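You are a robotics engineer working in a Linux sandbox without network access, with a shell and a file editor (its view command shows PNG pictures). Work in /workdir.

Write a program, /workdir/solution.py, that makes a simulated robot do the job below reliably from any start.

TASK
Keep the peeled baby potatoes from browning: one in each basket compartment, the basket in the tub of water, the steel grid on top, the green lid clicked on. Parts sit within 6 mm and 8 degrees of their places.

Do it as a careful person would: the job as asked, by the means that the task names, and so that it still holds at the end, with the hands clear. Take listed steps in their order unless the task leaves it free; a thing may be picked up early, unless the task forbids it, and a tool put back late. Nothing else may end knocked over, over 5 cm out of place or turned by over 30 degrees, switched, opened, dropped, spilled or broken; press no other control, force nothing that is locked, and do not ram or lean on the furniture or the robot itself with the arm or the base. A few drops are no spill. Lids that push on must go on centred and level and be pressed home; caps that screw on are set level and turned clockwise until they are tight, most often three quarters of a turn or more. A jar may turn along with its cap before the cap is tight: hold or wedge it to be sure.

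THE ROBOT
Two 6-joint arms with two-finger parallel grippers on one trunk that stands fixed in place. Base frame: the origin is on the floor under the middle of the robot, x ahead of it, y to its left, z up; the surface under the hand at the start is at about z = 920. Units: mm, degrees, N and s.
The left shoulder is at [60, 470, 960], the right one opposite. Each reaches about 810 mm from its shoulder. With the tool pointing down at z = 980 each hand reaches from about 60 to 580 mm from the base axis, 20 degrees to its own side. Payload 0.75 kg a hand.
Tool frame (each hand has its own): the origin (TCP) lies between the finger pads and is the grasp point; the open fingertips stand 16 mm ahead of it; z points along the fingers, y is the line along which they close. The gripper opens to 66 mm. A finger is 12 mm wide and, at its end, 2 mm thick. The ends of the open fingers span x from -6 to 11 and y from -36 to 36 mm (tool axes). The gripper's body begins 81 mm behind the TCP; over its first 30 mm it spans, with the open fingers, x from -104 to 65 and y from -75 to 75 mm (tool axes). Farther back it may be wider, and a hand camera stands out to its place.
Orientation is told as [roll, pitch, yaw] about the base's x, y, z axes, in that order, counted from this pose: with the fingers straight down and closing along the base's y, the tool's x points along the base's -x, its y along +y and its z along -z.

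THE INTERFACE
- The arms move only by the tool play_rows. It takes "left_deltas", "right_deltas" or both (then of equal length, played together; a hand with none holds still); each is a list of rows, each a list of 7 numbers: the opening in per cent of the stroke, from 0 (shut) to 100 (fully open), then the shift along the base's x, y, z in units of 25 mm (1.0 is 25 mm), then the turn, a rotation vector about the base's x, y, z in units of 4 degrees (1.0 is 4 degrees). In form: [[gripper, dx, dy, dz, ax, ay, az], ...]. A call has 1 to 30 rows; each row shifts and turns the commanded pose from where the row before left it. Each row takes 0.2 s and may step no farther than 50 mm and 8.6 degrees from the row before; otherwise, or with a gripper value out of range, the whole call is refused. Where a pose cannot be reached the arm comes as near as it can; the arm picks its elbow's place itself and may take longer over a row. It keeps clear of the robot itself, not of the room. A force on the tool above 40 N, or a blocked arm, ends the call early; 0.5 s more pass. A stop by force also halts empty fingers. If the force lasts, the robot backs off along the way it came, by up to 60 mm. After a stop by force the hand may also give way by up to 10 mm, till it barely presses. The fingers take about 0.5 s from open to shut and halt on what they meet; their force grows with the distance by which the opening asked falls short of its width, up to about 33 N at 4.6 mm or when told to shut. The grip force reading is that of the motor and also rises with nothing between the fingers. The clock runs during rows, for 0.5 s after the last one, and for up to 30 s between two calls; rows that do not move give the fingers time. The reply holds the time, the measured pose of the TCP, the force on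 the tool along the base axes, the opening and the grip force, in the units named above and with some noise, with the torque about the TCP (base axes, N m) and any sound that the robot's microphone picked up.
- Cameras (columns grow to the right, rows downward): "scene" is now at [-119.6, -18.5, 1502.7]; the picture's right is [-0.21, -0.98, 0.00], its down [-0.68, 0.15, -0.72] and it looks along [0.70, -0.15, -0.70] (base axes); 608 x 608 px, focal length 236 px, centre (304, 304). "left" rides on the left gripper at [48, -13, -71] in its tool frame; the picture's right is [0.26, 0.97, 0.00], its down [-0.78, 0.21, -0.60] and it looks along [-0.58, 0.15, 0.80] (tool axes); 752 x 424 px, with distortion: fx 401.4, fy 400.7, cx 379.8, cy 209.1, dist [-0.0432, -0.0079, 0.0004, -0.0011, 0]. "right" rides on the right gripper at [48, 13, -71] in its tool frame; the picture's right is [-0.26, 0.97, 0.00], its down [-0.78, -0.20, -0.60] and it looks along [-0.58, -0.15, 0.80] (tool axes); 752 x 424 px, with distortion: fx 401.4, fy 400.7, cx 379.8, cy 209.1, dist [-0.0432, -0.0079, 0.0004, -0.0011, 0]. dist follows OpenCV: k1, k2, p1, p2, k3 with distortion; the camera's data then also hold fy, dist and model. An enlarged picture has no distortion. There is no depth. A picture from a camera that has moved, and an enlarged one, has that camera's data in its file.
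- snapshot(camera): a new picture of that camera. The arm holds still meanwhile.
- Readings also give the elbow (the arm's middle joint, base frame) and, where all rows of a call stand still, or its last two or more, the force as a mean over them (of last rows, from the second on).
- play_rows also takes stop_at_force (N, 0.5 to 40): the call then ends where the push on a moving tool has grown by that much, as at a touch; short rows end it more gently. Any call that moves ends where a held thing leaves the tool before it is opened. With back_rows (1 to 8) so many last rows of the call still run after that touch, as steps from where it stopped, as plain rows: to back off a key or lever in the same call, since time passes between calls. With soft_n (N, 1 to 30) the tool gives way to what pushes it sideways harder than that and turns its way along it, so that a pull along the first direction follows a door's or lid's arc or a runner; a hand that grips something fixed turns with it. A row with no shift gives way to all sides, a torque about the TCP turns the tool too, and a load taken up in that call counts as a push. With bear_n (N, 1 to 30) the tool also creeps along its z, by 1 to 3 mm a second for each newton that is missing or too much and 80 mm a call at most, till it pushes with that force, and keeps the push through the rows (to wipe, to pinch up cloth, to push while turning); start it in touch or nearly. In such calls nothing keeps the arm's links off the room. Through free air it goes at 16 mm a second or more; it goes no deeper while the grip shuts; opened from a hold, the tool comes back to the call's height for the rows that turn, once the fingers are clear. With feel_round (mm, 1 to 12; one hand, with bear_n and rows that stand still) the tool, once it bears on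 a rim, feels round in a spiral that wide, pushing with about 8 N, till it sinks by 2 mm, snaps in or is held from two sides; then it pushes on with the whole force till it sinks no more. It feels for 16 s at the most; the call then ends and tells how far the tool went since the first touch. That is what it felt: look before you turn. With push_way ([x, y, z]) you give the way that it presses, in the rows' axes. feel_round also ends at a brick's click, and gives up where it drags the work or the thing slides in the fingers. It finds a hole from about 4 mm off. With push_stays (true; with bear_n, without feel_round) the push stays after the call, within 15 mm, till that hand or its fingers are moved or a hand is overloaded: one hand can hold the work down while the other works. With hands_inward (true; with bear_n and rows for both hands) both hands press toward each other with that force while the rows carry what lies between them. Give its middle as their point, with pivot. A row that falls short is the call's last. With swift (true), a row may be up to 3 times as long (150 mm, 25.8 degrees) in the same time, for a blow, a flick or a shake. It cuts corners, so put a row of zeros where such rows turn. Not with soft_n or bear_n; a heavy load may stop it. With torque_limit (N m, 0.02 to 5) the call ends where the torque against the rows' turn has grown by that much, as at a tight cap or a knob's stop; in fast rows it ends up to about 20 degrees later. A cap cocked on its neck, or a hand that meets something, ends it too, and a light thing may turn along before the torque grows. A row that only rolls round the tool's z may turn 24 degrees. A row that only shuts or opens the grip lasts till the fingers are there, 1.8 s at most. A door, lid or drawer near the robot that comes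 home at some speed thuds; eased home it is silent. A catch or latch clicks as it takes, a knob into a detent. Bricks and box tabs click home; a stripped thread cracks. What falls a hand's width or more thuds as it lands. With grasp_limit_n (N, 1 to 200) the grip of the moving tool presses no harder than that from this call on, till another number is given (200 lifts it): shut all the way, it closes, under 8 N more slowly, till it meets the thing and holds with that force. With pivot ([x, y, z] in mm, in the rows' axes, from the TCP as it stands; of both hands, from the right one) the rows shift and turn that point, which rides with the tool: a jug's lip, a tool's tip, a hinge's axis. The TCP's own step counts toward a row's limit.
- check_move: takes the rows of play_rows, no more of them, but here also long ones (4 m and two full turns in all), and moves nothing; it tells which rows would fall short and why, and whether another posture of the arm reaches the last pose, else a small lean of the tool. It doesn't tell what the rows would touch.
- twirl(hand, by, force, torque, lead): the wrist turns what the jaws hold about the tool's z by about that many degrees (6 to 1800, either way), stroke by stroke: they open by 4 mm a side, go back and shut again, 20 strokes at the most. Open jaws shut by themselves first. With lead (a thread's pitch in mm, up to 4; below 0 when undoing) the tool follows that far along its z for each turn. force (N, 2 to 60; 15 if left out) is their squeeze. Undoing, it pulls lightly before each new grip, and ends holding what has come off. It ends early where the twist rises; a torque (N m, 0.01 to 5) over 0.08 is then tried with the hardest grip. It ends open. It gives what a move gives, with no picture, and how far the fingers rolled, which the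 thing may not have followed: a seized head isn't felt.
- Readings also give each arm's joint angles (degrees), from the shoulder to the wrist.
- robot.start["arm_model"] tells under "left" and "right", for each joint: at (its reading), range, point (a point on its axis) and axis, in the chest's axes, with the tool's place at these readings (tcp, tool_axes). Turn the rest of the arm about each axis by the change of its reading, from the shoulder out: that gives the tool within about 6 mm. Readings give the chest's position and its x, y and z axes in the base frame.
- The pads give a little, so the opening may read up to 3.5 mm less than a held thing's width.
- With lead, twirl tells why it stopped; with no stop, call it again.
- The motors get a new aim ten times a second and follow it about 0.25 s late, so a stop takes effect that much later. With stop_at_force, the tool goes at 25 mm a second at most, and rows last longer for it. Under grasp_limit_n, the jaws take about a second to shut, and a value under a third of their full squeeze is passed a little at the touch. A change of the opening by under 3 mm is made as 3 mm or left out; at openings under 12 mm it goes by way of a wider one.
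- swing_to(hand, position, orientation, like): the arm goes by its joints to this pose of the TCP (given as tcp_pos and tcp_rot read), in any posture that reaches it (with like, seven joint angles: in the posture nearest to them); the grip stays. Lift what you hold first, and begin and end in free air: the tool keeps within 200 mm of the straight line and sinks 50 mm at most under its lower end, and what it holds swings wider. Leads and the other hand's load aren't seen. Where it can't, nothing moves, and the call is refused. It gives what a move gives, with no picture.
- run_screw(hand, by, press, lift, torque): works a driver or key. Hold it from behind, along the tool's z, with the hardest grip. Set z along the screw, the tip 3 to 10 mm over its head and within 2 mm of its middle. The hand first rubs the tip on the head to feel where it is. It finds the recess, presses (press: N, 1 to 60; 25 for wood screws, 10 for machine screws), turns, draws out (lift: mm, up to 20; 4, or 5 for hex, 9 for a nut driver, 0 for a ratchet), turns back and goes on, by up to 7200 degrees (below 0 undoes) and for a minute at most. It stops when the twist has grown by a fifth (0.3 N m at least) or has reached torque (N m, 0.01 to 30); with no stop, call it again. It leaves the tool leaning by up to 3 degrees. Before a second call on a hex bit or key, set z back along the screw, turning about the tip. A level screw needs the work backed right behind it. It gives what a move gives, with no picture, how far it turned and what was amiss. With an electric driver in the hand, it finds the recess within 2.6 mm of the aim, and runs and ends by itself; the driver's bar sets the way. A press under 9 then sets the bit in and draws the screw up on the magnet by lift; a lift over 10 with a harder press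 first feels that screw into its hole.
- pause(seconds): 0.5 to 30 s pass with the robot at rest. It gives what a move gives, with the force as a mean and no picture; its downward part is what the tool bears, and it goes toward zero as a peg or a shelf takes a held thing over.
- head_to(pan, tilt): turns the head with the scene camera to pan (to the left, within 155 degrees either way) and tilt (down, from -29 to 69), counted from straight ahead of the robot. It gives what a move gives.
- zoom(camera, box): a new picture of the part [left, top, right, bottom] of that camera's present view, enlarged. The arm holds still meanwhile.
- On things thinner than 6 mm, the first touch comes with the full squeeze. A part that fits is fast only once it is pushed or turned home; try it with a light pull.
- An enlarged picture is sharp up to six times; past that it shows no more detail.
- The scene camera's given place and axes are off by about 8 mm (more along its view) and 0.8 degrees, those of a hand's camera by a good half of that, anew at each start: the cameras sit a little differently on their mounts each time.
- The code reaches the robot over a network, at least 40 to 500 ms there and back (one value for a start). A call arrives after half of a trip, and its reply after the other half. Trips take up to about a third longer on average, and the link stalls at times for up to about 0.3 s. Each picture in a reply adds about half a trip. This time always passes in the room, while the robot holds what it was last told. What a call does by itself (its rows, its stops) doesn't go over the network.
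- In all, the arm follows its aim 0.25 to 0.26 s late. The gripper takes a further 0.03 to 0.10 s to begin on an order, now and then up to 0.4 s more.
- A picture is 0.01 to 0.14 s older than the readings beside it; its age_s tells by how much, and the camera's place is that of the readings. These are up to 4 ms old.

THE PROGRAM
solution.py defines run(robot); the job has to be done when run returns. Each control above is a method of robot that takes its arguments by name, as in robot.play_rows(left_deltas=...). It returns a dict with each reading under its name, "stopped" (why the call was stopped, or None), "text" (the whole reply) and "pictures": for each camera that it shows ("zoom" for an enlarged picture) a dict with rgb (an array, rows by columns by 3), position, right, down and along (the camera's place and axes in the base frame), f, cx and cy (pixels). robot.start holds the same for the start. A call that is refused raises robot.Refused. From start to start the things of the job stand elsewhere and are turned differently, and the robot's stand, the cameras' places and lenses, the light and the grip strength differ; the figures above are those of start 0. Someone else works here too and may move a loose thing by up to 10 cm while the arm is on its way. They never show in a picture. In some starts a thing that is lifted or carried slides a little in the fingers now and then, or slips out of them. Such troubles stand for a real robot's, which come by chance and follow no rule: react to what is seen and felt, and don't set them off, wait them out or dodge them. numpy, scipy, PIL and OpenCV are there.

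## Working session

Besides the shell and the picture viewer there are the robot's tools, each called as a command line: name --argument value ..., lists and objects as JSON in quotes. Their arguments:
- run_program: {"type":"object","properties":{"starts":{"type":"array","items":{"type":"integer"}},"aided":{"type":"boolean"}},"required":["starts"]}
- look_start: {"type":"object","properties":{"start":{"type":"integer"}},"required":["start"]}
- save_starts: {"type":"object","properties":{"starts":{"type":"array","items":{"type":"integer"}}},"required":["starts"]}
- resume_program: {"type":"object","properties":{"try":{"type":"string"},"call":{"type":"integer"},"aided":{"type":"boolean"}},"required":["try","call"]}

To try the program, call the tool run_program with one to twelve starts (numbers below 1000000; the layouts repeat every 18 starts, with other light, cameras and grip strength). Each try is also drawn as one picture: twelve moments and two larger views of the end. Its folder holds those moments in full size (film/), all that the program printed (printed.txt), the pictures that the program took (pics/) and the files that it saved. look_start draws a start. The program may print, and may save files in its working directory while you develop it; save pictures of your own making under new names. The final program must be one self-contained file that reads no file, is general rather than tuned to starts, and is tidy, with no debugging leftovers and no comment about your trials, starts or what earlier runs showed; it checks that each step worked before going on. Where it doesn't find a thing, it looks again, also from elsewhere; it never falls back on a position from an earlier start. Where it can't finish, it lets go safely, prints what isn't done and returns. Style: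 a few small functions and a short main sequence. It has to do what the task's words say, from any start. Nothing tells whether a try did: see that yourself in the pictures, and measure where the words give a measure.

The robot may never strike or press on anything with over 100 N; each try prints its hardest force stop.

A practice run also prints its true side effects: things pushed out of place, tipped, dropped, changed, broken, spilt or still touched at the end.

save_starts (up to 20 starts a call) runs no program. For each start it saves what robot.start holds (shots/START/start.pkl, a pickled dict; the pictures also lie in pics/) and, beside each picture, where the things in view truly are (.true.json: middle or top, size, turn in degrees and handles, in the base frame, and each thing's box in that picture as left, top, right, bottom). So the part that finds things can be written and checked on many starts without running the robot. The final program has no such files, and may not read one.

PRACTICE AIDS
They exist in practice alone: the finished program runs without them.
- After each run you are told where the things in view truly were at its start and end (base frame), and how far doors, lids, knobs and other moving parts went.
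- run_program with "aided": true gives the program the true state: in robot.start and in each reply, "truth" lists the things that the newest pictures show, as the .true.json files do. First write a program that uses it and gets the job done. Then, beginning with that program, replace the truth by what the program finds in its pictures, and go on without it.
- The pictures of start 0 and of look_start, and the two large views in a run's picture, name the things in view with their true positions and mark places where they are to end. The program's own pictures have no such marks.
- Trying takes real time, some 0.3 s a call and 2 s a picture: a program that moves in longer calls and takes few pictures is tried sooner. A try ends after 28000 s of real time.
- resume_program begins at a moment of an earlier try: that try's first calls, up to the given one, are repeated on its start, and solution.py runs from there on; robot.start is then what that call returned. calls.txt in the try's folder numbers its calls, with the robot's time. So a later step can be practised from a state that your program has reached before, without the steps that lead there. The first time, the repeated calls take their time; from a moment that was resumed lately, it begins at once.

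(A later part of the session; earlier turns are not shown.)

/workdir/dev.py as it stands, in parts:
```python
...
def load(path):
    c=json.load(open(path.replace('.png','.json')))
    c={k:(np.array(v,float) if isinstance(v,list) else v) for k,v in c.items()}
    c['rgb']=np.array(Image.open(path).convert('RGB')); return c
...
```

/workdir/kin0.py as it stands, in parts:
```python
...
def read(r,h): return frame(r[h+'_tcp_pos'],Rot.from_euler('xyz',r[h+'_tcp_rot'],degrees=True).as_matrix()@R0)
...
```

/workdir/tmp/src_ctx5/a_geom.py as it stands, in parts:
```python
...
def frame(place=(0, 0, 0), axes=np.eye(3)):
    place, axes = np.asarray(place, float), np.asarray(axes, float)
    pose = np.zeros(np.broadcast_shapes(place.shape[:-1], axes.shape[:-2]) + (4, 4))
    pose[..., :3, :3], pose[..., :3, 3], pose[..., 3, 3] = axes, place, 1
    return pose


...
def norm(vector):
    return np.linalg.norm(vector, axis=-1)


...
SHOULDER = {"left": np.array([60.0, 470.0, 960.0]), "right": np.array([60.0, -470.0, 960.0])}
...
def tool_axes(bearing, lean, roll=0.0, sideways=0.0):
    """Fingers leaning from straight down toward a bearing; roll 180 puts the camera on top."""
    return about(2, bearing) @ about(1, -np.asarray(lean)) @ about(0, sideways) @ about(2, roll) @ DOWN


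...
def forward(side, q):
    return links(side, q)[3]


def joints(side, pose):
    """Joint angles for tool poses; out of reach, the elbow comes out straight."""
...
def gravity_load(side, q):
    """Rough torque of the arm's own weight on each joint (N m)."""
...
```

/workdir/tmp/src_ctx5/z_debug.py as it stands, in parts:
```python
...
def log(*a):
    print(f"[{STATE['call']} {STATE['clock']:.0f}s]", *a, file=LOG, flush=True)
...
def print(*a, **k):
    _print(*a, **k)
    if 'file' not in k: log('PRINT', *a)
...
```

```bash
cd /workdir && for s in 89; do echo == $s; grep -m2 -B12 -A1 "PRINT Starting" runs/013_start$s/log.txt | cut -c1-230; done;  for s in 107; do echo == $s; grep -m2 -B10 -A1 "PRINT Starting" runs/013_start$s/log.txt | cut -c1-230; done
```

```text
== 89
[147 260s] glide left [ 430.9  303.4 1032. ] lean 0 to -141 x 61 miss [-0.5  0.9  0.6 -0.   0.   0.3] w 47.3 (5 calls 6.6s)
[148 265s] swing left [ 300.  517. 1160.] lean 0 to 0 x 180 q [  9. -17.  88.  -1. 109.  11.] miss [-0.6  0.2 -1.3 -0.2  0.5  0.2] (1 calls 4.2s)
[149 265s] sight basket match 0.38 [462.6 331.6 919.2] tilt 0.1 yaw 1 off [-0.2 -1.2 -0.8 -0.  -0.1  0.5] sd [1.1 0.8 1.1 0.2 0.2] truth [(470, 318, 963, 0)] (0 calls 0.1s)
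[149 265s] look_again basket moved 1.9 [461.9 331.2 919.8] tilt 0.1 yaw 1 (1 calls 2.4s)
[150 265s] free_compartments [1] (2 calls 4.0s)
[152 265s] loose_potatoes [] (0 calls 0.4s)
[153 274s] swing right [ 464.1 -134.4 1167.3] lean 60 to 44 x 44 q [ 35.  -4.  92.  15.  31. 166.] miss [ 0.1 -0.   0.5 -0.1 -0.2  0. ] (1 calls 5.7s)
[154 274s] loose_potatoes ['[510.7 -32.2 937. ] 116 1.00'] (0 calls 0.1s)
[155 274s] resting_places [array([316.3, 102. , 945.1]), array([311.3, 132. , 945.1]), array([311.3, 162. , 945.1])] (1 calls 1.8s)
[155 274s] plan_step cost 24.2 right [-8.7  3.7  7.3] lean 52 to -23 x 180 open 52 end [316.3 102.  945.1] tilt 0.0 yaw 56 (1 calls 4.0s)
[157 286s] swing right [513.9 -93.1 984.1] lean 52 to 93 x -64 q [  23.   32.   72.   57.   63. -102.] miss [-0.5 -1.2 -2.2  0.1  0.6  0.2] (2 calls 13.3s)
[157 286s] settle right miss [-0.5 -1.2 -2.2  0.1  0.6  0.2] trim [0. 0. 0. 0. 0. 0.] (0 calls 0.0s)
[158 286s] PRINT Starting the step anew: the potato is not where it was.
[158 286s] let_go left (0 calls 0.0s)
--
[165 295s] let_go right (7 calls 11.3s)
[166 301s] swing right [ 300. -517. 1160.] lean 0 to 0 x 180 q [-15. -19.  90.   2. 107. -13.] miss [-2.7 -1.6  1.3 -0.   0.2 -0.2] (1 calls 6.4s)
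[167 301s] sight basket match 0.39 [462.7 331.6 919.1] tilt 0.1 yaw 1 off [ 0.8  0.5 -0.7  0.  -0.1 -0. ] sd [1.1 0.8 1.1 0.2 0.2] truth [(470, 318, 963, 0)] (0 calls 0.1s)
[167 301s] look_again basket moved 0.0 [461.9 331.2 919.8] tilt 0.0 yaw 1 (1 calls 1.6s)
[168 301s] free_compartments [1] (2 calls 2.8s)
[170 301s] loose_potatoes [] (0 calls 0.5s)
[171 310s] swing right [ 464.1 -134.4 1167.3] lean 60 to 44 x 44 q [ 35.  -4.  93.  15.  31. 166.] miss [ 0.1  1.2  3.   0.4 -0.4 -0.1] (1 calls 8.3s)
[172 310s] loose_potatoes ['[511.5 -32.2 937. ] 116 1.00'] (0 calls 0.1s)
[173 310s] resting_places [array([316.3, 102. , 945.1]), array([311.3, 132. , 945.1]), array([311.3, 162. , 945.1])] (1 calls 1.8s)
[173 310s] plan_step cost 23.1 right [-8.7  3.7  7.3] lean 52 to -23 x 180 open 52 end [316.3 102.  945.1] tilt 0.0 yaw 56 (1 calls 3.4s)
[175 321s] swing right [514.7 -93.1 984.1] lean 52 to 93 x -64 q [  23.   32.   72.   57.   63. -102.] miss [-0.2 -1.  -1.2  0.2  0.6 -0. ] (2 calls 11.5s)
[175 321s] settle right miss [-0.2 -1.  -1.2  0.2  0.6 -0. ] trim [0. 0. 0. 0. 0. 0.] (0 calls 0.0s)
[176 321s] PRINT Starting the step anew: the potato is not where it was.
[176 321s] let_go left (0 calls 0.0s)
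== 107
[181 369s] glide right [ 465.6  -32.2 1065.5] lean 50 to 86 x -86 miss [-0.5  0.5  2.1  0.2 -0.2 -0.1] w 39.8 (1 calls 2.5s)
[182 371s] glide right [ 447.9  -15.8 1065.5] lean 50 to 82 x -90 miss [ 0.1  0.5  0.8  0.1 -0.1  0.1] w 39.8 (1 calls 2.6s)
[183 373s] glide right [ 430.3    0.7 1065.5] lean 50 to 78 x -94 miss [ 0.4 -0.8 -0.9 -0.4  0.1 -0.1] w 39.8 (1 calls 2.5s)
[184 375s] glide right [ 412.7   17.1 1065.5] lean 50 to 74 x -98 miss [ 0.   1.3  0.4 -0.  -0.2 -0.2] w 39.8 (1 calls 2.2s)
[185 376s] glide right [ 395.1   33.6 1065.5] lean 50 to 70 x -102 miss [-0.6 -0.1  0.5  0.  -0.   0.2] w 39.8 (1 calls 2.2s)
[186 378s] glide right [ 377.5   50.2 1065.5] lean 50 to 66 x -106 miss [ 0.3 -0.1  0.3 -0.1 -0.2 -0.1] w 39.1 (1 calls 2.3s)
[187 380s] glide right [ 360.    66.7 1065.5] lean 50 to 62 x -110 miss [ 0.6 -1.  -3.4 -0.3  0.6  0.1] w 39.1 (1 calls 2.2s)
[189 383s] glide right [ 342.5   83.3 1018.4] lean 50 to 58 x -114 miss [ 0.5 -0.3 -1.9 -0.1  0.   0.2] w 39.1 (2 calls 6.0s)
[191 387s] STOPPED stopped in row 4 (right hand): the force on the tool passed its limit at 40 N (the readings are from after the stop); the commanded pose is now the measured one
[191 387s] glide TROUBLE the right arm stopped: stopped in row 4 (right hand): the force on the tool passed its limit at 40 N (the readings are from after the stop); the commanded pose is now the measured one
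[191 387s] PRINT Starting the step anew: the right arm stopped: stopped in row 4 (right hand): the force on the tool passed its limit at 40 N (the readings are from after the stop); the commanded pose is now the measured one.
[191 387s] let_go left (0 calls 0.0s)
--
[416 784s] sight grid match 0.66 [ 380.7  -48.9 1041.1] tilt 0.3 yaw -0 off [-1.4 -0.5  1.1 -0.3 -0.3 -0. ] sd [2.1 0.6 2.1 0.5 0.4] truth [(391, -39, 1054, 0)] (0 calls 0.1s)
[421 792s] settle left miss [-0.3  0.1 -0.3  0.1  0.1 -0.1] trim [-0.1 -0.2  0.   0.  -0.3 -0.2] (5 calls 13.6s)
[422 792s] sight grid match 0.63 [ 381.9  -48.6 1040.9] tilt 0.3 yaw 0 off [-0.7  0.3  0.7  0.2 -0.2 -0. ] sd [1.8 0.5 1.7 0.5 0.4] truth [(393, -39, 1053, 0)] (0 calls 0.1s)
[422 792s] line_up miss [ 0.4 -0.2 -1.  -0.1  0.3 -0.1] (10 calls 25.8s)
[424 795s] glide left [ 383.6  -47.2 1046. ] lean 30 to -60 x 120 miss [-0.2  0.7  0.2 -0.2  0.2 -0.1] w 24.5 (2 calls 6.4s)
[429 802s] settle left miss [-0.3  0.2 -1.   0.2  0.1 -0.1] trim [ 0.  -0.2  0.2  0.  -0.2 -0.2] (5 calls 13.9s)
[435 810s] glide left [383.6 -47.2 998.6] lean 30 to -60 x 120 miss [-1.3  1.  -8.5  1.1  0.8 -0.1] w 24.5 (6 calls 27.3s)
[443 820s] settle left miss [-1.2  0.8 -8.3  0.9  0.5 -0.1] trim [-0.2  2.9  1.8 -0.4  1.5 -0.1] (8 calls 48.5s)
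[444 822s] grip left width 38.3 (1 calls 5.6s)
[446 825s] glide TROUBLE the left hand met something
[446 825s] PRINT Starting the step anew: the left hand met something.
[447 828s] grip left width 52.4 (1 calls 8.9s)
```

```bash
cd /workdir && ls runs/013_start94 runs/013_start94/film; ls runs/013_start94/pics | wc -l; ls runs/013_start94/pics | sed -n '95,125p'; cat mont.py; sed -n 155,170p runs/013_start94/calls.txt | cut -c1-200
```

```text
runs/013_start94:
calls.txt
film
film.png
log.txt
pics
printed.txt
servo.pkl
solution.py
states.pkl

runs/013_start94/film:
00_0s.png
01_55s.png
02_116s.png
03_187s.png
04_289s.png
05_454s.png
06_706s.png
07_878s.png
08_1091s.png
09_1355s.png
10_1671s.png
11_2042s.png
424
183_zoom.json
183_zoom.png
184_zoom.json
184_zoom.png
185_zoom.json
185_zoom.png
190_right.json
190_right.png
213_zoom.json
213_zoom.png
214_zoom.json
214_zoom.png
215_zoom.json
215_zoom.png
216_zoom.json
216_zoom.png
217_zoom.json
217_zoom.png
220_right.json
220_right.png
244_zoom.json
244_zoom.png
245_zoom.json
245_zoom.png
246_zoom.json
246_zoom.png
247_zoom.json
247_zoom.png
248_zoom.json
248_zoom.png
252_right.json
import sys
from PIL import Image, ImageDraw
def mont(files,out,cols=3,w=None):
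    ims=[Image.open(f).convert('RGB') for f in files]
    if w: ims=[i.resize((w,int(i.height*w/i.width)),Image.LANCZOS) for i in ims]
    W=max(i.width for i in ims);H=max(i.height for i in ims)
    M=Image.new('RGB',(W*cols,H*((len(ims)+cols-1)//cols)))
    for k,(i,f) in enumerate(zip(ims,files)):
        ImageDraw.Draw(i).text((3,3),'/'.join(f.split('/')[-3:])[-40:],fill=(255,255,0))
        M.paste(i,((k%cols)*W,(k//cols)*H))
    M.save(out)
if __name__=='__main__':
    mont(sys.argv[4:],sys.argv[1],int(sys.argv[2]),int(sys.argv[3]) or None)
155 310.5 s play_rows
156 311.7 s play_rows
157 312.0 s snapshot
158 313.4 s play_rows
159 314.7 s play_rows
160 316.0 s play_rows
161 317.2 s play_rows
162 318.4 s play_rows
163 319.6 s play_rows
164 320.9 s play_rows
165 322.1 s play_rows
166 323.3 s play_rows
167 324.7 s play_rows
168 326.1 s play_rows
169 327.5 s play_rows
170 329.0 s play_rows
```

```bash
cd /workdir && ls runs/013_start94/pics | grep right.png | head -20 | tr '\n' ' '; ls runs/013_start89/pics | grep right.png | head -20 | tr '\n' ' '; ls runs/013_start91/pics | grep right.png | tr '\n' ' '; ls runs/013_start91/film
```

```text
000_right.png 036_right.png 039_right.png 042_right.png 046_right.png 049_right.png 055_right.png 190_right.png 220_right.png 252_right.png 283_right.png 316_right.png 327_right.png 329_right.png 338_right.png 348_right.png 361_right.png 372_right.png 374_right.png 383_right.png 000_right.png 036_right.png 038_right.png 041_right.png 045_right.png 048_right.png 054_right.png 184_right.png 189_right.png 204_right.png 209_right.png 224_right.png 229_right.png 244_right.png 248_right.png 263_right.png 270_right.png 279_right.png 282_right.png 289_right.png 000_right.png 033_right.png 035_right.png 039_right.png 043_right.png 046_right.png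 052_right.png 145_right.png 184_right.png 189_right.png 283_right.png 328_right.png 371_right.png 411_right.png 452_right.png 494_right.png 535_right.png 608_right.png 656_right.png 00_0s.png
01_45s.png
02_85s.png
03_126s.png
04_178s.png
05_254s.png
06_319s.png
07_439s.png
08_606s.png
09_749s.png
10_875s.png
11_1018s.png
```

View /workdir/runs/013_start91/film.png

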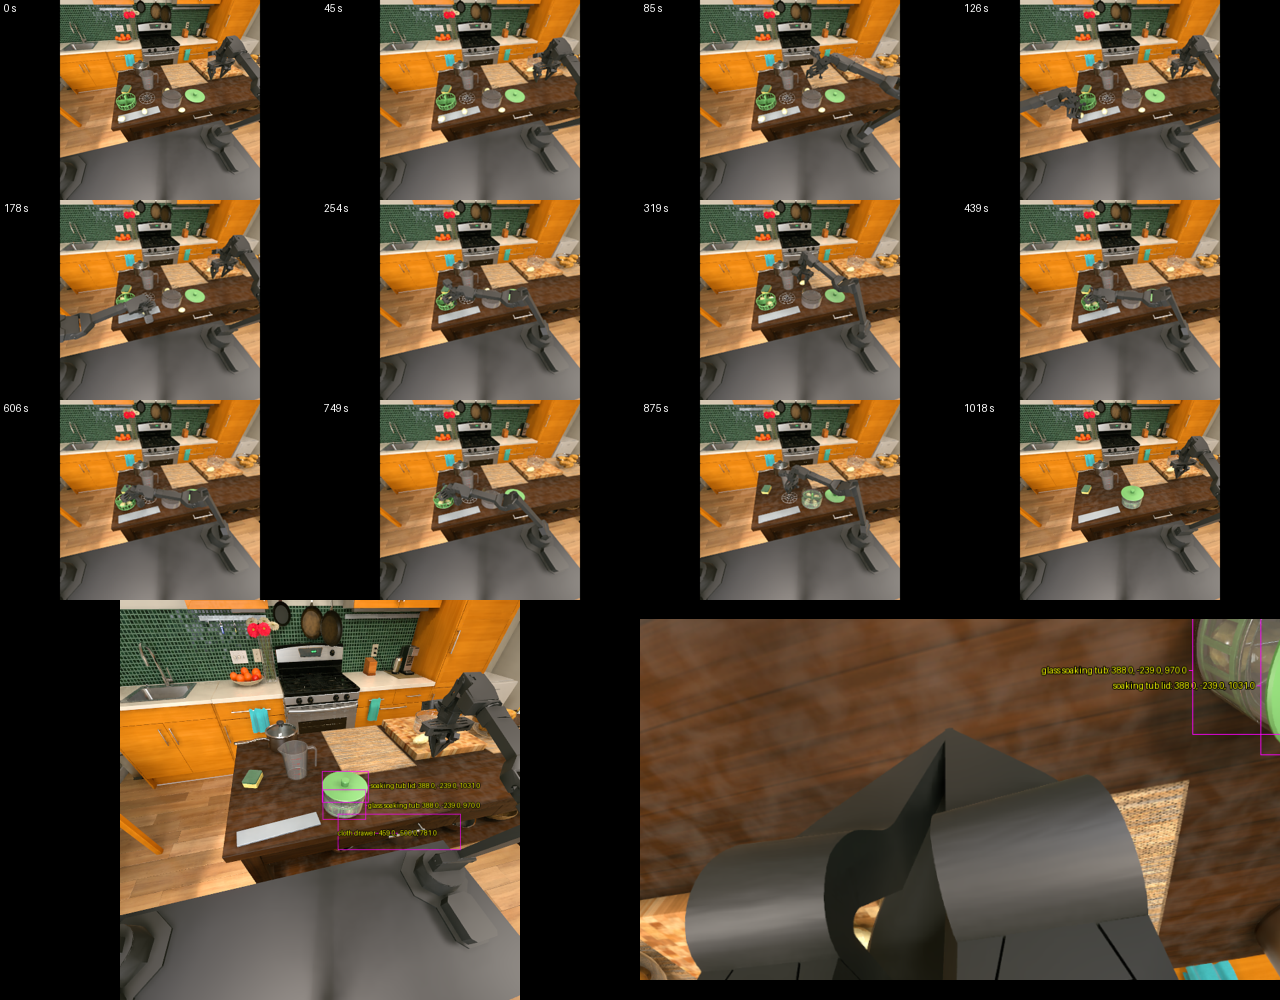

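```bash
cd /workdir && cat t27.py; cat > t31.py <<'E'
import sys,pickle,numpy as np
exec(open('src/a_geom.py').read())
np.set_printoptions(precision=1,suppress=True,linewidth=220)
run=sys.argv[1]; S=pickle.load(open(run+'/servo.pkl','rb'))
x,y=map(float,sys.argv[2:4]); side=sys.argv[4]; n=0
for k,(s,aim,q,f,t) in enumerate(S):
    if s!=side: continue
    p=forward(s,q)
    if norm(p[:2,3]-[x,y])<float(sys.argv[5]):
        print(k,p[:3,3],'q',q,'lead',aim-q,'load',gravity_load(s,q)[1:3],'F',f); n+=1
        if n>=int(sys.argv[6]): break
E
python3 t31.py runs/013_start91 440 100 right 70 400 | awk '$1>170' | head -50
```

```text
import pickle,sys,numpy as np
exec(open('src/a_geom.py').read())
np.set_printoptions(precision=1,suppress=True,linewidth=200)
S=pickle.load(open(sys.argv[1]+'/servo.pkl','rb'))
tgt=np.array(eval(sys.argv[2]))
d=[norm(forward(s[0],s[2])[:3,3]-tgt) for s in S]
i=[k for k in range(len(S)) if d[k]<15 and S[k][0]==sys.argv[3]][0]
for s in S[i-5:i+int(sys.argv[4])]:
    print(s[0], 'aim',s[1],'q',s[2],'lead',s[1]-s[2],'aimpos',forward(s[0],s[1])[:3,3],'pos',forward(s[0],s[2])[:3,3],'F',s[3])
171 [ 441.7   97.7 1015.6] q [  59.9   39.3   52.6  -20.3   41.1 -145.1] lead [-0.3 -0.8 -0.4  0.4 -0.1 -0.3] load [8.9 4. ] F [-4.1 -8.3 -1.4]
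172 [ 448.1  101.7 1007.2] q [  59.5   41.4   50.5  -19.7   41.1 -145.7] lead [-0.3 -0.6 -0.9  0.4  0.2 -0.3] load [9. 4.] F [-4.9 -7.9 -1.8]
173 [ 454.   108.2 1002.7] q [  59.3   44.    46.6  -19.1   42.1 -146.8] lead [-0.3 -0.6 -0.5  0.2 -0.  -0.1] load [9.2 4. ] F [-5.2 -9.  -0.8]
174 [455.  106.9 996.8] q [  59.1   44.3   46.8  -18.5   42.2 -147.2] lead [-0.2 -0.8  0.3 -0.5 -0.3  0.5] load [9.2 4. ] F [1.  2.4 2. ]
175 [456.2 105.9 999.2] q [  59.1   44.2   46.8  -19.3   42.3 -146.2] lead [-0.1 -2.7  0.3 -0.2 -0.6  0. ] load [9.2 4. ] F [ 3.5  5.6 -0.8]
176 [ 455.8  106.2 1002.4] q [  59.1   43.8   47.1  -19.2   41.9 -146.4] lead [ 0.  -2.4  0.1 -0.3 -0.4 -0. ] load [9.2 4. ] F [ 5.2 11.1  0.9]
177 [ 456.5  107.9 1003. ] q [  59.1   44.2   46.2  -19.1   42.1 -146.9] lead [ 0.1 -0.8  0.  -0.4 -0.5  0.4] load [9.2 4. ] F [-4.4 -9.  -1.7]
178 [453.9 107.4 999.5] q [  59.3   44.1   46.9  -19.3   42.1 -146.3] lead [ 0.  -2.6  0.6 -0.3 -0.7  0.1] load [9.2 4. ] F [ 6.9 10.1  0.9]
179 [453.7 107.1 999.6] q [  59.3   44.    47.1  -19.3   42.1 -146.6] lead [ 0.  -2.5  0.5 -0.3 -0.7  0.3] load [9.2 4. ] F [ 4.   5.3 -0.8]
180 [ 453.1  107.3 1017.1] q [  59.3   44.5   42.5  -17.5   46.5 -148.9] lead [ 0.  -1.1 -0.8 -0.2 -0.5 -0.1] load [9.2 4. ] F [-5.  -7.8 -4.3]
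181 [446.   86.5 999.7] q [  59.3   39.6   53.8  -20.7   42.9 -144.1] lead [-0.2 -4.6  0.1 -0.6 -0.9  0. ] load [8.9 3.9] F [10.7 18.7 -1.5]
182 [443.8  76.2 999.5] q [  59.2   37.1   58.3  -22.4   41.1 -141.5] lead [-0.3 -5.2  0.4 -0.7 -0.7 -0.1] load [8.7 3.9] F [12.3 22.  -3.4]
183 [441.8  66.3 999. ] q [  59.2   34.7   62.9  -25.1   39.  -138.9] lead [-0.7 -7.   0.3 -0.1  0.1 -0.4] load [8.5 3.9] F [17.1 33.4 -1.7]
184 [439.3  61.2 998.4] q [  59.2   33.8   64.3  -25.3   39.4 -138.5] lead [-0.  -0.   0.1 -0.  -0.   0. ] load [8.4 3.9] F [-3.4 -5.9 -3. ]
185 [ 439.    62.  1029.3] q [  59.2   31.8   63.1  -24.6   39.7 -139.1] lead [-0.  -2.4  0.7 -0.4 -0.3  0.4] load [8.3 4. ] F [ 2.4  3.  -5. ]
186 [ 443.9   76.  1030.4] q [  59.2   34.8   58.   -22.8   40.6 -142. ] lead [-0.  -0.3  0.1 -0.   0.3  0.2] load [8.5 4. ] F [-5.4 -8.2 -4.3]
187 [ 450.    90.6 1026.3] q [  59.2   39.3   50.6  -20.3   43.6 -145.2] lead [ 0.1 -0.5  0.4  0.2 -0.  -0.2] load [8.9 4. ] F [-5.3 -9.2 -4.7]
188 [ 453.4  107.3 1025.3] q [  59.2   43.8   42.6  -17.    46.  -149.6] lead [ 0.2 -0.2 -0.3 -0.3  0.6  0.2] load [9.2 4. ] F [ -5.3 -10.6  -5.1]
189 [ 453.6  107.5 1017. ] q [  59.2   44.2   43.2  -17.2   45.6 -149.2] lead [ 0.1 -0.8  1.8 -0.6 -0.7  0.6] load [9.2 4. ] F [ 0.7  0.8 -0.8]
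190 [ 454.5  107.3 1004.8] q [  59.2   44.3   45.4  -18.5   43.5 -147.7] lead [ 0.1 -2.9  1.9 -0.3 -0.7  0.2] load [9.2 4. ] F [ 7.  12.7 -1.1]
191 [ 454.   106.6 1001.6] q [  59.2   43.8   47.1  -18.9   42.1 -147.3] lead [ 0.2 -2.6  1.8 -0.4 -0.8  0.5] load [9.2 4. ] F [ 7.4 12.2 -0.7]
192 [ 453.3  107.3 1008.6] q [  59.2   43.2   47.3  -18.8   41.6 -147.3] lead [ 0.1 -2.   1.6 -0.6 -0.3  0.6] load [9.1 4. ] F [5.2 9.5 1.2]
193 [ 447.4  101.2 1020.3] q [  59.4   40.5   49.8  -18.8   41.7 -147.2] lead [ 0.3 -2.   1.6 -0.8 -0.2  0.8] load [9. 4.] F [ 5.6 10.4  0.2]
194 [ 439.4   97.1 1029. ] q [  59.9   38.2   52.3  -19.4   41.6 -146.6] lead [ 0.2 -1.9  1.2 -0.6  0.2  0.6] load [8.8 4. ] F [5.8 8.2 1. ]
195 [ 433.9   92.8 1041.5] q [  60.2   36.3   53.5  -19.5   42.2 -146.4] lead [ 0.2 -2.1  1.6 -0.5  0.4  0.6] load [8.7 4. ] F [5.5 8.9 0.3]
196 [ 426.8   85.5 1052. ] q [  60.6   33.9   55.4  -19.8   43.3 -146.1] lead [ 0.2 -1.9  1.5 -0.3  0.1  0.5] load [8.5 4. ] F [4.6 8.1 0.9]
197 [ 421.4   81.4 1061. ] q [  60.8   32.3   56.3  -19.7   44.  -145.9] lead [ 0.3 -2.2  2.  -0.3 -0.   0.3] load [8.3 4. ] F [4.8 7.9 0.9]
198 [ 414.6   75.  1072.8] q [  61.    30.1   57.9  -19.3   44.8 -146.4] lead [ 0.4 -2.1  2.1 -0.7 -0.1  0.7] load [8.2 4. ] F [5.2 8.7 0.3]
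200 [ 415.6   75.9 1043.2] q [  60.8   30.6   62.4  -20.2   40.2 -145.2] lead [-0.1 -0.5 -0.9 -0.2 -0.2  0.2] load [8.2 4. ] F [-2.9 -4.4 -0.8]
201 [ 421.6   81.4 1036.5] q [  60.5   32.5   60.5  -19.9   39.9 -145.5] lead [-0.1 -0.4 -1.  -0.1 -0.1  0. ] load [8.4 4. ] F [-3.4 -6.8 -1.9]
202 [ 427.9   86.3 1029.3] q [  60.2   34.5   58.4  -19.4   40.  -146.2] lead [-0.1 -0.3 -1.2 -0.2 -0.1  0.1] load [8.5 4. ] F [-3.1 -6.5 -1. ]
203 [ 436.    93.5 1023. ] q [  59.8   37.1   55.2  -18.9   40.1 -147. ] lead [-0.1 -0.6 -0.6 -0.4 -0.1  0.4] load [8.7 4. ] F [-5.6 -6.6 -1.3]
204 [ 441.9   96.9 1014.1] q [  59.6   39.    53.6  -19.1   40.1 -146.7] lead [-0.1 -0.4 -1.2  0.1  0.  -0.2] load [8.8 4. ] F [-4.  -7.1 -1.9]
205 [ 448.1  102.7 1007.5] q [  59.3   41.2   50.9  -18.8   40.2 -147.1] lead [-0.2 -0.2 -1.6  0.5  0.4 -0.9] load [9. 4.] F [-5.3 -8.4 -1.8]
206 [ 454.5  108.1 1001.4] q [  58.9   43.8   47.3  -17.3   41.1 -149.2] lead [-0.1 -0.1 -1.6 -0.   0.3 -0.1] load [9.2 4. ] F [-5.  -8.8 -2.2]
207 [ 454.8  108.2 1001.4] q [  58.9   43.8   47.3  -17.4   41.  -149.1] lead [-0.1 -0.1 -1.7  0.1  0.4 -0.2] load [9.2 4. ] F [-3.7 -6.   0.3]
208 [ 454.4  108.1 1019.8] q [  58.9   44.2   42.7  -15.7   45.6 -151.2] lead [-0.1 -0.4 -2.   0.3  0.3 -0.8] load [9.2 4. ] F [-5.5 -8.3 -4.5]
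209 [ 449.2   87.7 1001.8] q [  58.7   39.8   53.3  -18.5   42.1 -147.3] lead [-0.2 -4.4 -0.3 -0.5 -0.5  0. ] load [8.9 4. ] F [11.  18.9 -2.6]
210 [ 446.8   75.9 1001.3] q [  58.5   36.9   58.4  -20.2   40.2 -144.9] lead [-0.1 -4.7 -0.4 -0.7 -0.3  0.2] load [8.7 3.9] F [12.  20.7 -2.7]
211 [ 445.7   66.3 1001.1] q [  58.5   34.8   62.5  -22.9   38.3 -141.5] lead [-0.3 -6.8  0.2 -0.4  0.  -0.1] load [8.5 3.9] F [18.9 30.9 -1.9]
212 [ 442.8   60.7 1000.3] q [  58.5   33.7   64.3  -23.4   38.4 -140.8] lead [ 0.  -0.   0.  -0.1  0.1  0.1] load [8.4 3.9] F [-3.4 -5.6 -3.2]
213 [ 441.8   59.7 1028. ] q [  58.5   31.5   63.8  -23.    38.8 -141.1] lead [ 0.  -2.3  0.5 -0.6 -0.3  0.4] load [8.3 4. ] F [ 4.   4.6 -4.4]
214 [ 448.1   75.  1034.9] q [  58.6   34.6   57.7  -21.6   40.1 -143.7] lead [ 0.1 -0.3  0.2  0.2 -0.2 -0.3] load [8.5 4. ] F [-4.4 -8.5 -4.4]
215 [ 450.2   91.9 1027.9] q [  58.6   38.7   51.7  -17.7   41.6 -148.4] lead [ 0.3 -0.  -0.5 -0.6  0.6  0.4] load [8.8 4. ] F [-5.9 -9.5 -4.7]
216 [ 454.9  108.9 1027.7] q [  58.8   44.1   41.8  -15.1   45.9 -152.1] lead [ 0.4 -0.3  0.  -0.9  0.2  0.6] load [9.2 4. ] F [ -6.  -11.2  -5.9]
217 [ 456.1  109.1 1019.1] q [  58.8   44.3   42.9  -15.9   44.7 -151.3] lead [ 0.3 -2.5  1.5 -0.6 -0.3  0.6] load [9.2 4. ] F [ 7.5 10.3 -1.4]
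218 [ 454.5  108.9 1003.6] q [  58.9   44.2   45.8  -16.9   42.5 -150.2] lead [ 0.2 -2.7  0.9 -0.3 -0.1  0.5] load [9.2 4. ] F [ 7.7 12.1 -1.1]
219 [ 454.5  109.6 1002.9] q [  58.9   44.1   46.3  -17.    41.7 -149.7] lead [ 0.2 -2.8  1.8 -0.7 -0.7  0.9] load [9.2 4. ] F [ 6.8 12.8 -1.2]
220 [ 454.2  109.6 1002.9] q [  58.9   44.    46.7  -16.9   41.3 -149.7] lead [ 0.1 -2.8  2.  -0.9 -0.8  1.1] load [9.2 4. ] F [ 7.1 13.1 -0.9]
221 [ 454.1  108.7 1002.8] q [  59.    43.6   47.5  -17.6   40.8 -148.8] lead [-0.  -2.5  1.4 -0.5 -0.4  0.4] load [9.2 4. ] F [ 6.7 10.7 -1.3]
```

```bash
cd /workdir && cat > t32.py <<'E'
import sys,pickle,glob,numpy as np
exec(open('src/a_geom.py').read())
import matplotlib; matplotlib.use('Agg')
E
python3 t32.py; cat > t32.py <<'E'
import sys,pickle,glob,numpy as np
exec(open('src/a_geom.py').read())
np.set_printoptions(precision=1,suppress=True,linewidth=220)
for run in sorted(glob.glob('runs/01[123]_*')):
    try: S=pickle.load(open(run+'/servo.pkl','rb'))
    except Exception: continue
    last={}
    rows=[]
    for k,(s,aim,q,f,t) in enumerate(S):
        if s in last:
            d=q-last[s]
            if (aim-q)[1]<-3.6: rows.append((k,s[0],round(q[1],1),round(d[1],1),round((aim-q)[1],1),round(gravity_load(s,q)[1],1),round(forward(s,q)[2,3]),round(norm(f))))
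        last[s]=q
    print(run,len(rows),[tuple(x if isinstance(x,(str,int)) else float(x) for x in r) for r in rows[:7]])
E
python3 t32.py
```

```text
runs/011_start72 0 []
runs/011_start73 0 []
runs/011_start74 0 []
runs/011_start76 1 [(327, 'l', 41.9, -0.4, -3.9, 9.0, 1034, 14)]
runs/011_start77 2 [(191, 'r', 38.8, -6.4, -3.8, 8.8, 1086, 16), (192, 'r', 36.0, -2.8, -3.6, 8.6, 1096, 16)]
runs/011_start78 0 []
runs/011_start80 0 []
runs/011_start83 0 []
runs/011_start84 0 []
runs/011_start86 0 []
runs/011_start87 1 [(227, 'r', 42.3, -2.2, -3.8, 8.9, 1029, 11)]
runs/011_start89 0 []
runs/012_start77 0 []
runs/012_start86 0 []
runs/013_start102 0 []
runs/013_start105 0 []
runs/013_start107 0 []
runs/013_start111 0 []
runs/013_start113 0 []
runs/013_start118 0 []
runs/013_start122 0 []
runs/013_start76 0 []
runs/013_start89 0 []
runs/013_start91 20 [(181, 'r', 39.6, -4.9, -4.6, 8.9, 1000, 22), (182, 'r', 37.1, -2.5, -5.2, 8.7, 1000, 25), (183, 'r', 34.7, -2.4, -7.0, 8.5, 999, 38), (209, 'r', 39.8, -4.5, -4.4, 8.9, 1002, 22), (210, 'r', 36.9, -2.8, -4.7, 8.7, 1001, 24), (211, 'r', 34.8, -2.2, -6.8, 8.5, 1001, 36), (240, 'r', 39.6, -5.3, -4.3, 8.9, 1002, 22)]
runs/013_start92 0 []
runs/013_start94 0 []Traceback (most recent call last):
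  File "/workdir/t32.py", line 3, in <module>
    import matplotlib; matplotlib.use('Agg')
    ^^^^^^^^^^^^^^^^^
ModuleNotFoundError: No module named 'matplotlib'
```

```bash
cd /workdir && grep -n "grasp\|STOPPED" runs/013_start91/log.txt | cut -c1-200; awk '/grasp cost/{n++} n>=12' runs/013_start91/log.txt | head -22 | cut -c1-200
```

```text
72:[57 122s] grasp cost 1.5 left [0. 0. 8.] lean 0 to 0 x 180 open 62 end None held [-0.7 -0.5  6.2] (7 calls 9.2s)
96:[93 178s] grasp cost 2.5 left [-2.7  0.   7.5] lean 20 to -0 x -0 open 62 end None held [0.3 0.1 4.8] (7 calls 11.0s)
120:[125 232s] grasp cost 2.5 right [-3.3  0.6  7.3] lean 25 to -10 x 170 open 62 end None held [-0.3 -1.1  6.4] (7 calls 8.9s)
147:[170 308s] grasp cost 10.3 right [-0.6 -0.3  8. ] lean 5 to 30 x -150 open 62 end [293.5 -31.6 945.1] tilt 0.0 yaw 100 held [5.7 1.8 9.9] (13 calls 22.7s)
177:[212 372s] grasp cost 2.0 left [2.1 0.  7.7] lean 15 to 180 x 180 open 62 end None held [-0.7 -0.5  7.7] (7 calls 10.0s)
208:[256 433s] grasp cost 3.5 right [-3.5 -3.  77.9] lean 50 to 40 x 40 open 44 end [ 364.4 -238.   926. ] tilt 0.0 yaw -31 held [-55.2  -0.1  54.1] (12 calls 12.8s)
212:[261 440s] STOPPED stopped in row 4 (right hand): the force on the tool passed its limit at 40 N (the readings are from after the stop); the commanded pose is now the measured one
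243:[294 491s] grasp cost 3.5 right [-3.5 -3.  77.9] lean 50 to 40 x 40 open 44 end [ 364.4 -238.   926. ] tilt 0.0 yaw -30 held [-56.9  -0.4  54.3] (7 calls 8.7s)
247:[299 498s] STOPPED stopped in row 4 (right hand): the force on the tool passed its limit at 40 N (the readings are from after the stop); the commanded pose is now the measured one
278:[335 552s] grasp cost 3.5 right [-3.5 -3.  77.9] lean 50 to 40 x 40 open 44 end [ 364.4 -238.   926. ] tilt 0.0 yaw -29 held [-58.6  -0.1  52.5] (7 calls 10.3s)
282:[340 560s] STOPPED stopped in row 4 (right hand): the force on the tool passed its limit at 40 N (the readings are from after the stop); the commanded pose is now the measured one
313:[373 611s] grasp cost 3.6 right [-3.5 -3.  77.9] lean 50 to 40 x 40 open 44 end [ 364.4 -238.   926. ] tilt 0.0 yaw -28 held [-55.9  -1.   53.1] (7 calls 10.5s)
317:[378 618s] STOPPED stopped in row 4 (right hand): the force on the tool passed its limit at 40 N (the readings are from after the stop); the commanded pose is now the measured one
348:[412 670s] grasp cost 3.6 right [-3.5 -3.  77.9] lean 50 to 40 x 40 open 44 end [ 364.4 -238.   926. ] tilt 0.0 yaw -26 held [-56.5  -0.4  54.1] (7 calls 10.1s)
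352:[418 679s] STOPPED stopped in row 3 (right hand): the force on the tool passed its limit at 40 N (the readings are from after the stop); the commanded pose is now the measured one
383:[453 733s] grasp cost 3.7 right [-3.5 -3.  77.9] lean 50 to 40 x 40 open 44 end [ 364.4 -238.   926. ] tilt 0.0 yaw -25 held [-56.4  -0.5  53.4] (8 calls 11.9s)
387:[459 741s] STOPPED stopped in row 3 (right hand): the force on the tool passed its limit at 40 N (the readings are from after the stop); the commanded pose is now the measured one
418:[493 794s] grasp cost 3.9 right [-3.8 -3.2 77.4] lean 55 to 40 x 40 open 44 end [ 364.4 -238.   926. ] tilt 0.0 yaw -24 held [-62.3  -0.7  47.7] (8 calls 12.9s)
465:[563 884s] grasp cost 1.2 right [-1.  -1.2 24.8] lean 15 to 50 x -130 open 56 end [ 360.8 -242.3  975.6] tilt 0.0 yaw 0 held [ 5.2  0.1 25. ] (8 calls 8.7s)
502:[609 943s] grasp cost 0.0 right [ 0.  0. 31.] lean 0 to 0 x -60 open 62 end [ 361.7 -240.5 1013. ] tilt 0.0 yaw -0 held [ 0.3 -0.6 31. ] (7 calls 10.5s)
[493 794s] grasp cost 3.9 right [-3.8 -3.2 77.4] lean 55 to 40 x 40 open 44 end [ 364.4 -238.   926. ] tilt 0.0 yaw -24 held [-62.3  -0.7  47.7] (8 calls 12.9s)
[494 796s] glide right [ 431.4  120.8 1021.9] lean 55 to 46 x 46 miss [-0.5  2.1 10.5  0.9 -0.7  0.4] w 12.8 (1 calls 3.7s)
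[495 797s] glide right [ 426.7   96.8 1021.9] lean 55 to 44 x 44 miss [ 0.7 -0.1  6.5  0.8 -0.9 -0.1] w 12.8 (1 calls 3.4s)
[496 799s] glide right [ 422.    72.8 1021.9] lean 55 to 42 x 42 miss [ 1.2 -0.1  1.3  0.1  0.  -0.1] w 12.8 (1 calls 3.0s)
[497 800s] glide right [ 417.2   48.8 1021.9] lean 55 to 40 x 40 miss [ 0.2  0.9  0.5 -0.1  0.2 -0.1] w 12.8 (1 calls 3.3s)
[499 803s] glide right [ 412.5   24.8 1046.5] lean 55 to 38 x 38 miss [ 0.4 -0.2  0.1 -0.1  0.1 -0.1] w 12.8 (2 calls 5.9s)
[500 804s] glide right [ 407.8    0.8 1046.5] lean 55 to 36 x 36 miss [-0.3  0.5  1.3  0.1 -0.   0.4] w 12.8 (1 calls 2.8s)
[501 806s] glide right [ 403.1  -23.2 1046.5] lean 55 to 34 x 34 miss [-0.4 -0.2  0.   0.3 -0.1 -0.1] w 12.8 (1 calls 2.9s)
[503 809s] glide right [ 398.4  -47.2 1069.4] lean 55 to 32 x 32 miss [-0.5  0.1 -1.1 -0.6  0.1  0.1] w 12.8 (2 calls 5.9s)
[505 812s] glide right [ 393.7  -71.2 1118.5] lean 55 to 30 x 30 miss [ 0.  -0.3  0.8  0.1  0.1 -0.1] w 12.8 (2 calls 6.0s)
[506 813s] glide right [ 389.   -95.1 1118.5] lean 55 to 28 x 28 miss [-0.2  0.9  0.3  0.1 -0.2  0.1] w 12.8 (1 calls 3.0s)
[507 815s] glide right [ 384.3 -119.1 1118.5] lean 55 to 26 x 26 miss [-0.6 -1.2  0.2  0.   0.3  0.1] w 12.8 (1 calls 2.9s)
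[508 816s] glide right [ 379.6 -143.1 1118.5] lean 55 to 24 x 24 miss [ 1.5  0.3 -0.9 -0.4 -0.1 -0.2] w 12.8 (1 calls 2.9s)
[509 818s] glide right [ 374.9 -167.1 1118.5] lean 55 to 22 x 22 miss [-0.2  0.  -0.6  0.1 -0.1 -0.1] w 12.8 (1 calls 3.1s)
[510 819s] glide right [ 370.2 -191.  1118.5] lean 55 to 20 x 20 miss [-0.2  0.7  0.1 -0.2  0.   0.2] w 12.8 (1 calls 3.4s)
[511 821s] glide right [ 365.5 -215.  1118.5] lean 55 to 18 x 18 miss [-1.1 -0.6 -0.   0.4  0.3 -0.1] w 12.8 (1 calls 2.9s)
[512 822s] glide right [ 360.8 -239.  1118.5] lean 55 to 16 x 16 miss [0.4 0.5 0.2 0.1 0.2 0.1] w 12.8 (1 calls 3.0s)
[513 822s] sight rim match 0.61 [ 364.1 -238.   920.1] tilt 0.1 yaw 0 off [-0.3 -0.   0.   0.   0.1 -0. ] sd [2.6 1.3 1.9 0.5 0.7] truth [] (0 calls 0.1s)
[513 822s] look_again tub moved 0.6 [ 363.9 -237.9  920. ] tilt 0.0 yaw 0 (1 calls 1.5s)
[513 822s] settle right miss [0.4 0.5 0.2 0.1 0.2 0.1] trim [-0.1 -0.7 -0.1 -0.4  0.   0.3] (0 calls 0.0s)
[514 822s] sight basket match 0.35 [ 364.5 -237.8 1036.5] tilt 0.5 yaw -24 off [ 0.3  0.7 -3.4 -0.  -0.4  0.5] sd [1.3 0.6 1.2 0.3 0.3] truth [(390, -236, 1080, 0)] (0 calls 0.1s)
[518 827s] settle right miss [-0.2  0.1  1.1  0.4 -0.2 -0.2] trim [-0.2 -0.1 -0.3  0.1 -0.3 -0.7] (4 calls 7.3s)
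```

```bash
cd /workdir && cat > t33.py <<'E'
import sys,re,glob,numpy as np
exec(open('src/a_geom.py').read())
for run in sorted(glob.glob(sys.argv[1])):
    L=open(run+'/log.txt').read().splitlines()
    out=[];cur=None
    for l in L:
        if 'grasp cost' in l and 'open 44' in l: cur=[];out.append((l,cur))
        elif cur is not None:
            m=re.search(r'glide (\w+) \[(.*?)\] lean (\d+) to (-?\d+) x (-?\d+) miss \[(.*?)\]',l)
            if m:
                p=np.array(m[2].split(),float); lean,b=float(m[3]),float(m[4]); miss=np.array(m[6].split(),float)
                T=frame(p,tool_axes(b,lean)); q=joints(m[1],T)
                ld=gravity_load(m[1],q)[1]+2.06*norm((p-SHOULDER[m[1]])[:2])/1000
                cur.append((q[1],ld,miss[2]))
            if 'line_up' in l or 'PRINT' in l: cur=None
    for l,c in out[:1]+out[1:][-1:]:
        c=np.array(c); up=np.r_[False,np.diff(c[:,0])<-0.3]
        print(run[5:],l.split()[5],re.search(r'lean \d+',l)[0],'maxload %.1f'%c[:,1].max(),'max rising %.1f'%(c[up,1].max() if up.any() else 0),'sags',c[:,2].round()[[0,1,2,-3,-2,-1]] if len(c)>2 else c[:,2],'worst',c[:,2].max())
E
python3 t33.py 'runs/01[123]_*'
```

```text
011_start72 left lean 15 maxload 9.3 max rising 8.4 sags [10.  7.  3.  1.  1.  0.] worst 9.9
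011_start72 right lean 15 maxload 8.2 max rising 8.0 sags [ 2.  8. -5.  0. -0. -2.] worst 8.4
011_start73 right lean 50 maxload 10.9 max rising 10.4 sags [ 7. 21. -1. -2.  1. -2.] worst 20.9
011_start74 left lean 15 maxload 8.0 max rising 7.5 sags [ 9.  7. -1. -0.  0. -1.] worst 9.3
011_start74 right lean 35 maxload 9.5 max rising 9.2 sags [-1. 14.  0. -1. -1.  1.] worst 13.7
011_start76 left lean 15 maxload 8.3 max rising 8.1 sags [11.  9. -0. -5. -0.  1.] worst 10.8
011_start76 right lean 55 maxload 10.2 max rising 9.9 sags [-7. 13.  0. -1. -1. -1.] worst 12.6
011_start77 left lean 0 maxload 7.4 max rising 7.2 sags [ 6. -2. -0. -0. -4. -1.] worst 6.3
011_start77 right lean 55 maxload 10.5 max rising 10.1 sags [-2. 20. -1. -0. -1. -2.] worst 20.5
011_start78 right lean 45 maxload 10.4 max rising 9.9 sags [ 8. 18. -2. -0. -2.  0.] worst 18.3
011_start80 left lean 0 maxload 7.6 max rising 6.8 sags [ 8. -0. -0.  1.  0.  1.] worst 8.4
011_start80 right lean 40 maxload 9.6 max rising 9.2 sags [ 1. 17. -2. -1. -1. -2.] worst 17.0
011_start83 left lean 15 maxload 9.7 max rising 9.5 sags [ 5. 10.  6.  0. -6. -9.] worst 9.9
011_start83 right lean 15 maxload 9.2 max rising 8.9 sags [ 4. 13.  1. -1. -1.  1.] worst 12.8
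011_start84 left lean 20 maxload 8.7 max rising 8.6 sags [ 5. 10. -1. -6.  1. -0.] worst 9.6
011_start84 right lean 45 maxload 9.8 max rising 9.5 sags [-3. 15. -1. -0. -1. -1.] worst 15.4
011_start87 left lean 5 maxload 9.3 max rising 0.0 sags [11.  2.  2.  1.  0.  0.] worst 11.1
011_start87 right lean 20 maxload 8.4 max rising 8.2 sags [ 1. -3. 10. -0. -0. -0.] worst 10.2
011_start89 left lean 0 maxload 7.0 max rising 6.9 sags [ 6.  5. -1.  6.  5. -1.] worst 5.6
012_start77 left lean 35 maxload 9.1 max rising 6.3 sags [ 6.  1.  1. -0.  0.  1.] worst 6.5
012_start86 left lean 55 maxload 10.0 max rising 7.8 sags [ 7.  2.  1. -0. -1.  1.] worst 6.8
013_start102 left lean 25 maxload 8.3 max rising 8.2 sags [ 5.  2.  2. -0. -0. -0.] worst 4.7
013_start102 right lean 45 maxload 9.7 max rising 9.5 sags [-1.  4.  2. -0. -0. -0.] worst 4.0
013_start105 left lean 55 maxload 10.5 max rising 0.0 sags [ 6.  0. -1.  0.  0.  1.] worst 6.2
013_start107 left lean 40 maxload 9.1 max rising 5.9 sags [4. 2. 1. 0. 1. 0.] worst 4.3
013_start111 left lean 55 maxload 10.4 max rising 7.7 sags [ 6.  2.  1. -0.  0.  0.] worst 5.5
013_start113 left lean 35 maxload 9.3 max rising 6.5 sags [ 6.  0.  1.  1. -1. -0.] worst 5.8
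013_start118 left lean 55 maxload 10.4 max rising 7.2 sags [ 7.  1. -0.  1.  0.  1.] worst 6.7
013_start122 left lean 55 maxload 9.9 max rising 7.4 sags [ 7.  2. -1. -0.  1. -1.] worst 7.4
013_start76 left lean 55 maxload 9.9 max rising 7.5 sags [ 8.  1.  1. -0.  0.  0.] worst 8.3
013_start91 right lean 50 maxload 10.6 max rising 10.1 sags [ 8. 24. 24.  8. 24. 24.] worst 23.8
013_start91 right lean 55 maxload 10.5 max rising 10.1 sags [10.  6.  1.  0. -0.  0.] worst 10.5
013_start92 left lean 55 maxload 10.1 max rising 6.8 sags [ 8.  2. -3.  0. -0. -0.] worst 7.8
```

```bash
cd /workdir && grep -A8 "loose_potatoes \['\[ *5[0-9][0-9].[0-9] *-1" runs/013_start76/log.txt | tail -9 | cut -c1-220; grep "survey\|calibrate" runs/013_start94/log.txt | cut -c1-330;  python3 t31.py runs/013_start94 540 -180 right 50 12; python3 mont.py tmp/m.png 2 640 runs/013_start94/pics/190_right.png runs/013_start94/film/05_454s.png runs/013_start89/pics/184_right.png runs/013_start89/pics/189_right.png
```

```text
[153 302s] loose_potatoes ['[ 541.9 -183.   941. ] 144 1.00'] (0 calls 0.5s)
[154 302s] resting_places [array([413.9,  89.9, 945.1]), array([413.9, 119.9, 945.1]), array([413.9, 149.9, 945.1])] (1 calls 3.6s)
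[154 302s] plan_step cost 15.9 right [-2.6  3.4  6.8] lean 32 to -53 x 150 open 62 end [413.9  89.9 945.1] tilt 0.0 yaw 99 (1 calls 5.7s)
[155 314s] swing right [ 542.6 -221.8 1002.8] lean 32 to 91 x -66 q [ 16.  29.  64.  31.  78. -97.] miss [ 0.1  2.  -1.8  0.4  0.2  0.2] (1 calls 7.5s)
[155 314s] settle right miss [ 0.1  2.  -1.8  0.4  0.2  0.2] trim [0. 0. 0. 0. 0. 0.] (0 calls 0.0s)
[156 314s] crossing [ 544.4 -183.8  938.8] from [ 541.9 -183.   941. ] near [ 544.9 -186.8  941. ] turn 144 136 match 1.00 truth [(541, -183, 936, 22)] (0 calls 0.0s)
[162 323s] glide right [ 544.5 -188.   945.6] lean 32 to 91 x -66 miss [ 0.5  0.8 -0.1 -0.1 -0.2 -0.4] w 61.9 (6 calls 8.2s)
[162 323s] settle right miss [ 0.5  0.8 -0.1 -0.1 -0.2 -0.4] trim [ 0.   0.2  0.1  0.7 -0.1 -0.5] (0 calls 0.0s)
[163 325s] grip right width 40.3 (1 calls 3.3s)
[10 11s] survey {'grid': '[579.9 128.9 920.2] tilt 0.0 yaw -0', 'basket': '[574.9 328.4 919.9] tilt 0.1 yaw -11', 'lid': '[ 529.3 -380.   919.7] tilt 0.0 yaw 0', 'tub': '[512.  -50.5 920. ] tilt 0.0 yaw -0'} SCENE [[1.0, -3e-06, 0.000437, -0.655404], [-3e-06, 0.999923, 0.012396, -18.606303], [-0.000437, -0.012396, 0.999923, 12.7
[25 55s] calibrate [-0.1  0.2  0.3 -0.4  0.1 -1.9 -0.  -0.  -0.1 -0.3 -0.   0.  -3.8  0.3  6.4  0.7 -0.4 -0.1 17.6 -9. ] (15 calls 48.2s)
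[46 119s] calibrate [ -0.    0.1  -0.1  -0.2   0.1  -1.    0.   -0.    0.    0.3   0.4   0.1   0.6  -0.9  -5.6   0.    0.5  -0.   17.2 -10.2] (21 calls 78.2s)
95 [ 493.1 -189.5  998.7] q [  40.8   13.    92.4  -28.7   47.4 -111.2] lead [ 0.3 -0.  -0.7 -0.1  0.1 -0. ] load [6.3 3.7] F [-1.2 -0.7  1. ]
96 [ 495.2 -186.6 1000.3] q [  40.8   13.4   91.6  -28.4   47.4 -111.7] lead [ 0.5 -0.2 -1.1 -0.5  0.2  0.5] load [6.4 3.7] F [-3.7 -3.4 -0.8]
97 [ 500.9 -183.9  992.2] q [  40.5   14.8   91.1  -28.6   46.3 -111.5] lead [ 0.1 -0.2 -0.9 -0.4  0.   0.4] load [6.5 3.7] F [-2.6 -1.5  1.2]
98 [ 507.4 -184.7  983.7] q [  39.9   16.    91.2  -29.    44.6 -111.4] lead [ 0.1  0.1 -1.1 -0.4  0.4  0.4] load [6.6 3.7] F [-1.4 -1.4  1.3]
99 [ 514.1 -185.9  970.5] q [  39.3   18.    90.6  -29.2   44.1 -111.2] lead [ 0.1 -0.3 -1.  -0.4  0.   0.4] load [6.7 3.6] F [-4.9 -3.8 -0.4]
100 [ 520.8 -184.6  964. ] q [  38.9   19.3   90.1  -29.7   42.8 -111. ] lead [-0.  -0.2 -0.9 -0.3  0.   0.3] load [6.9 3.6] F [-2.2 -2.3  0.5]
101 [ 526.4 -183.4  959. ] q [  38.5   20.3   89.6  -30.    41.7 -110.6] lead [-0.2  0.3 -1.  -0.2  0.1  0. ] load [6.9 3.6] F [-5.9 -5.   4.9]
102 [ 534.3 -180.7  959.3] q [  38.1   21.2   88.6  -30.1   40.4 -110.4] lead [-0.4  1.3 -0.6 -0.2  0.4 -0.2] load [7.  3.6] F [-12.1  -8.   12.9]
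103 [ 534.4 -180.7  958.9] q [  38.1   21.3   88.5  -30.    40.5 -110. ] lead [-0.6  2.   0.4 -0.3  0.6 -0.8] load [7.1 3.6] F [-12.3  -8.2  18.7]
104 [ 534.5 -180.7  958.8] q [  38.1   21.3   88.5  -30.1   40.4 -110. ] lead [-0.8  2.8  0.7 -0.4  0.8 -1.3] load [7.1 3.6] F [-13.3  -8.7  24.8]
105 [ 534.4 -180.7  958.5] q [  38.1   21.3   88.6  -30.2   40.4 -109.7] lead [-1.   3.6  0.9 -0.3  1.  -2.2] load [7.1 3.6] F [-14.1  -9.4  30.8]
106 [ 534.7 -181.5  958.9] q [  38.    21.2   88.6  -29.9   40.4 -110. ] lead [ 0.1  0.   0.   0.1 -0.1  0.2] load [7.1 3.6] F [-2.4 -2.8  0.9]
```

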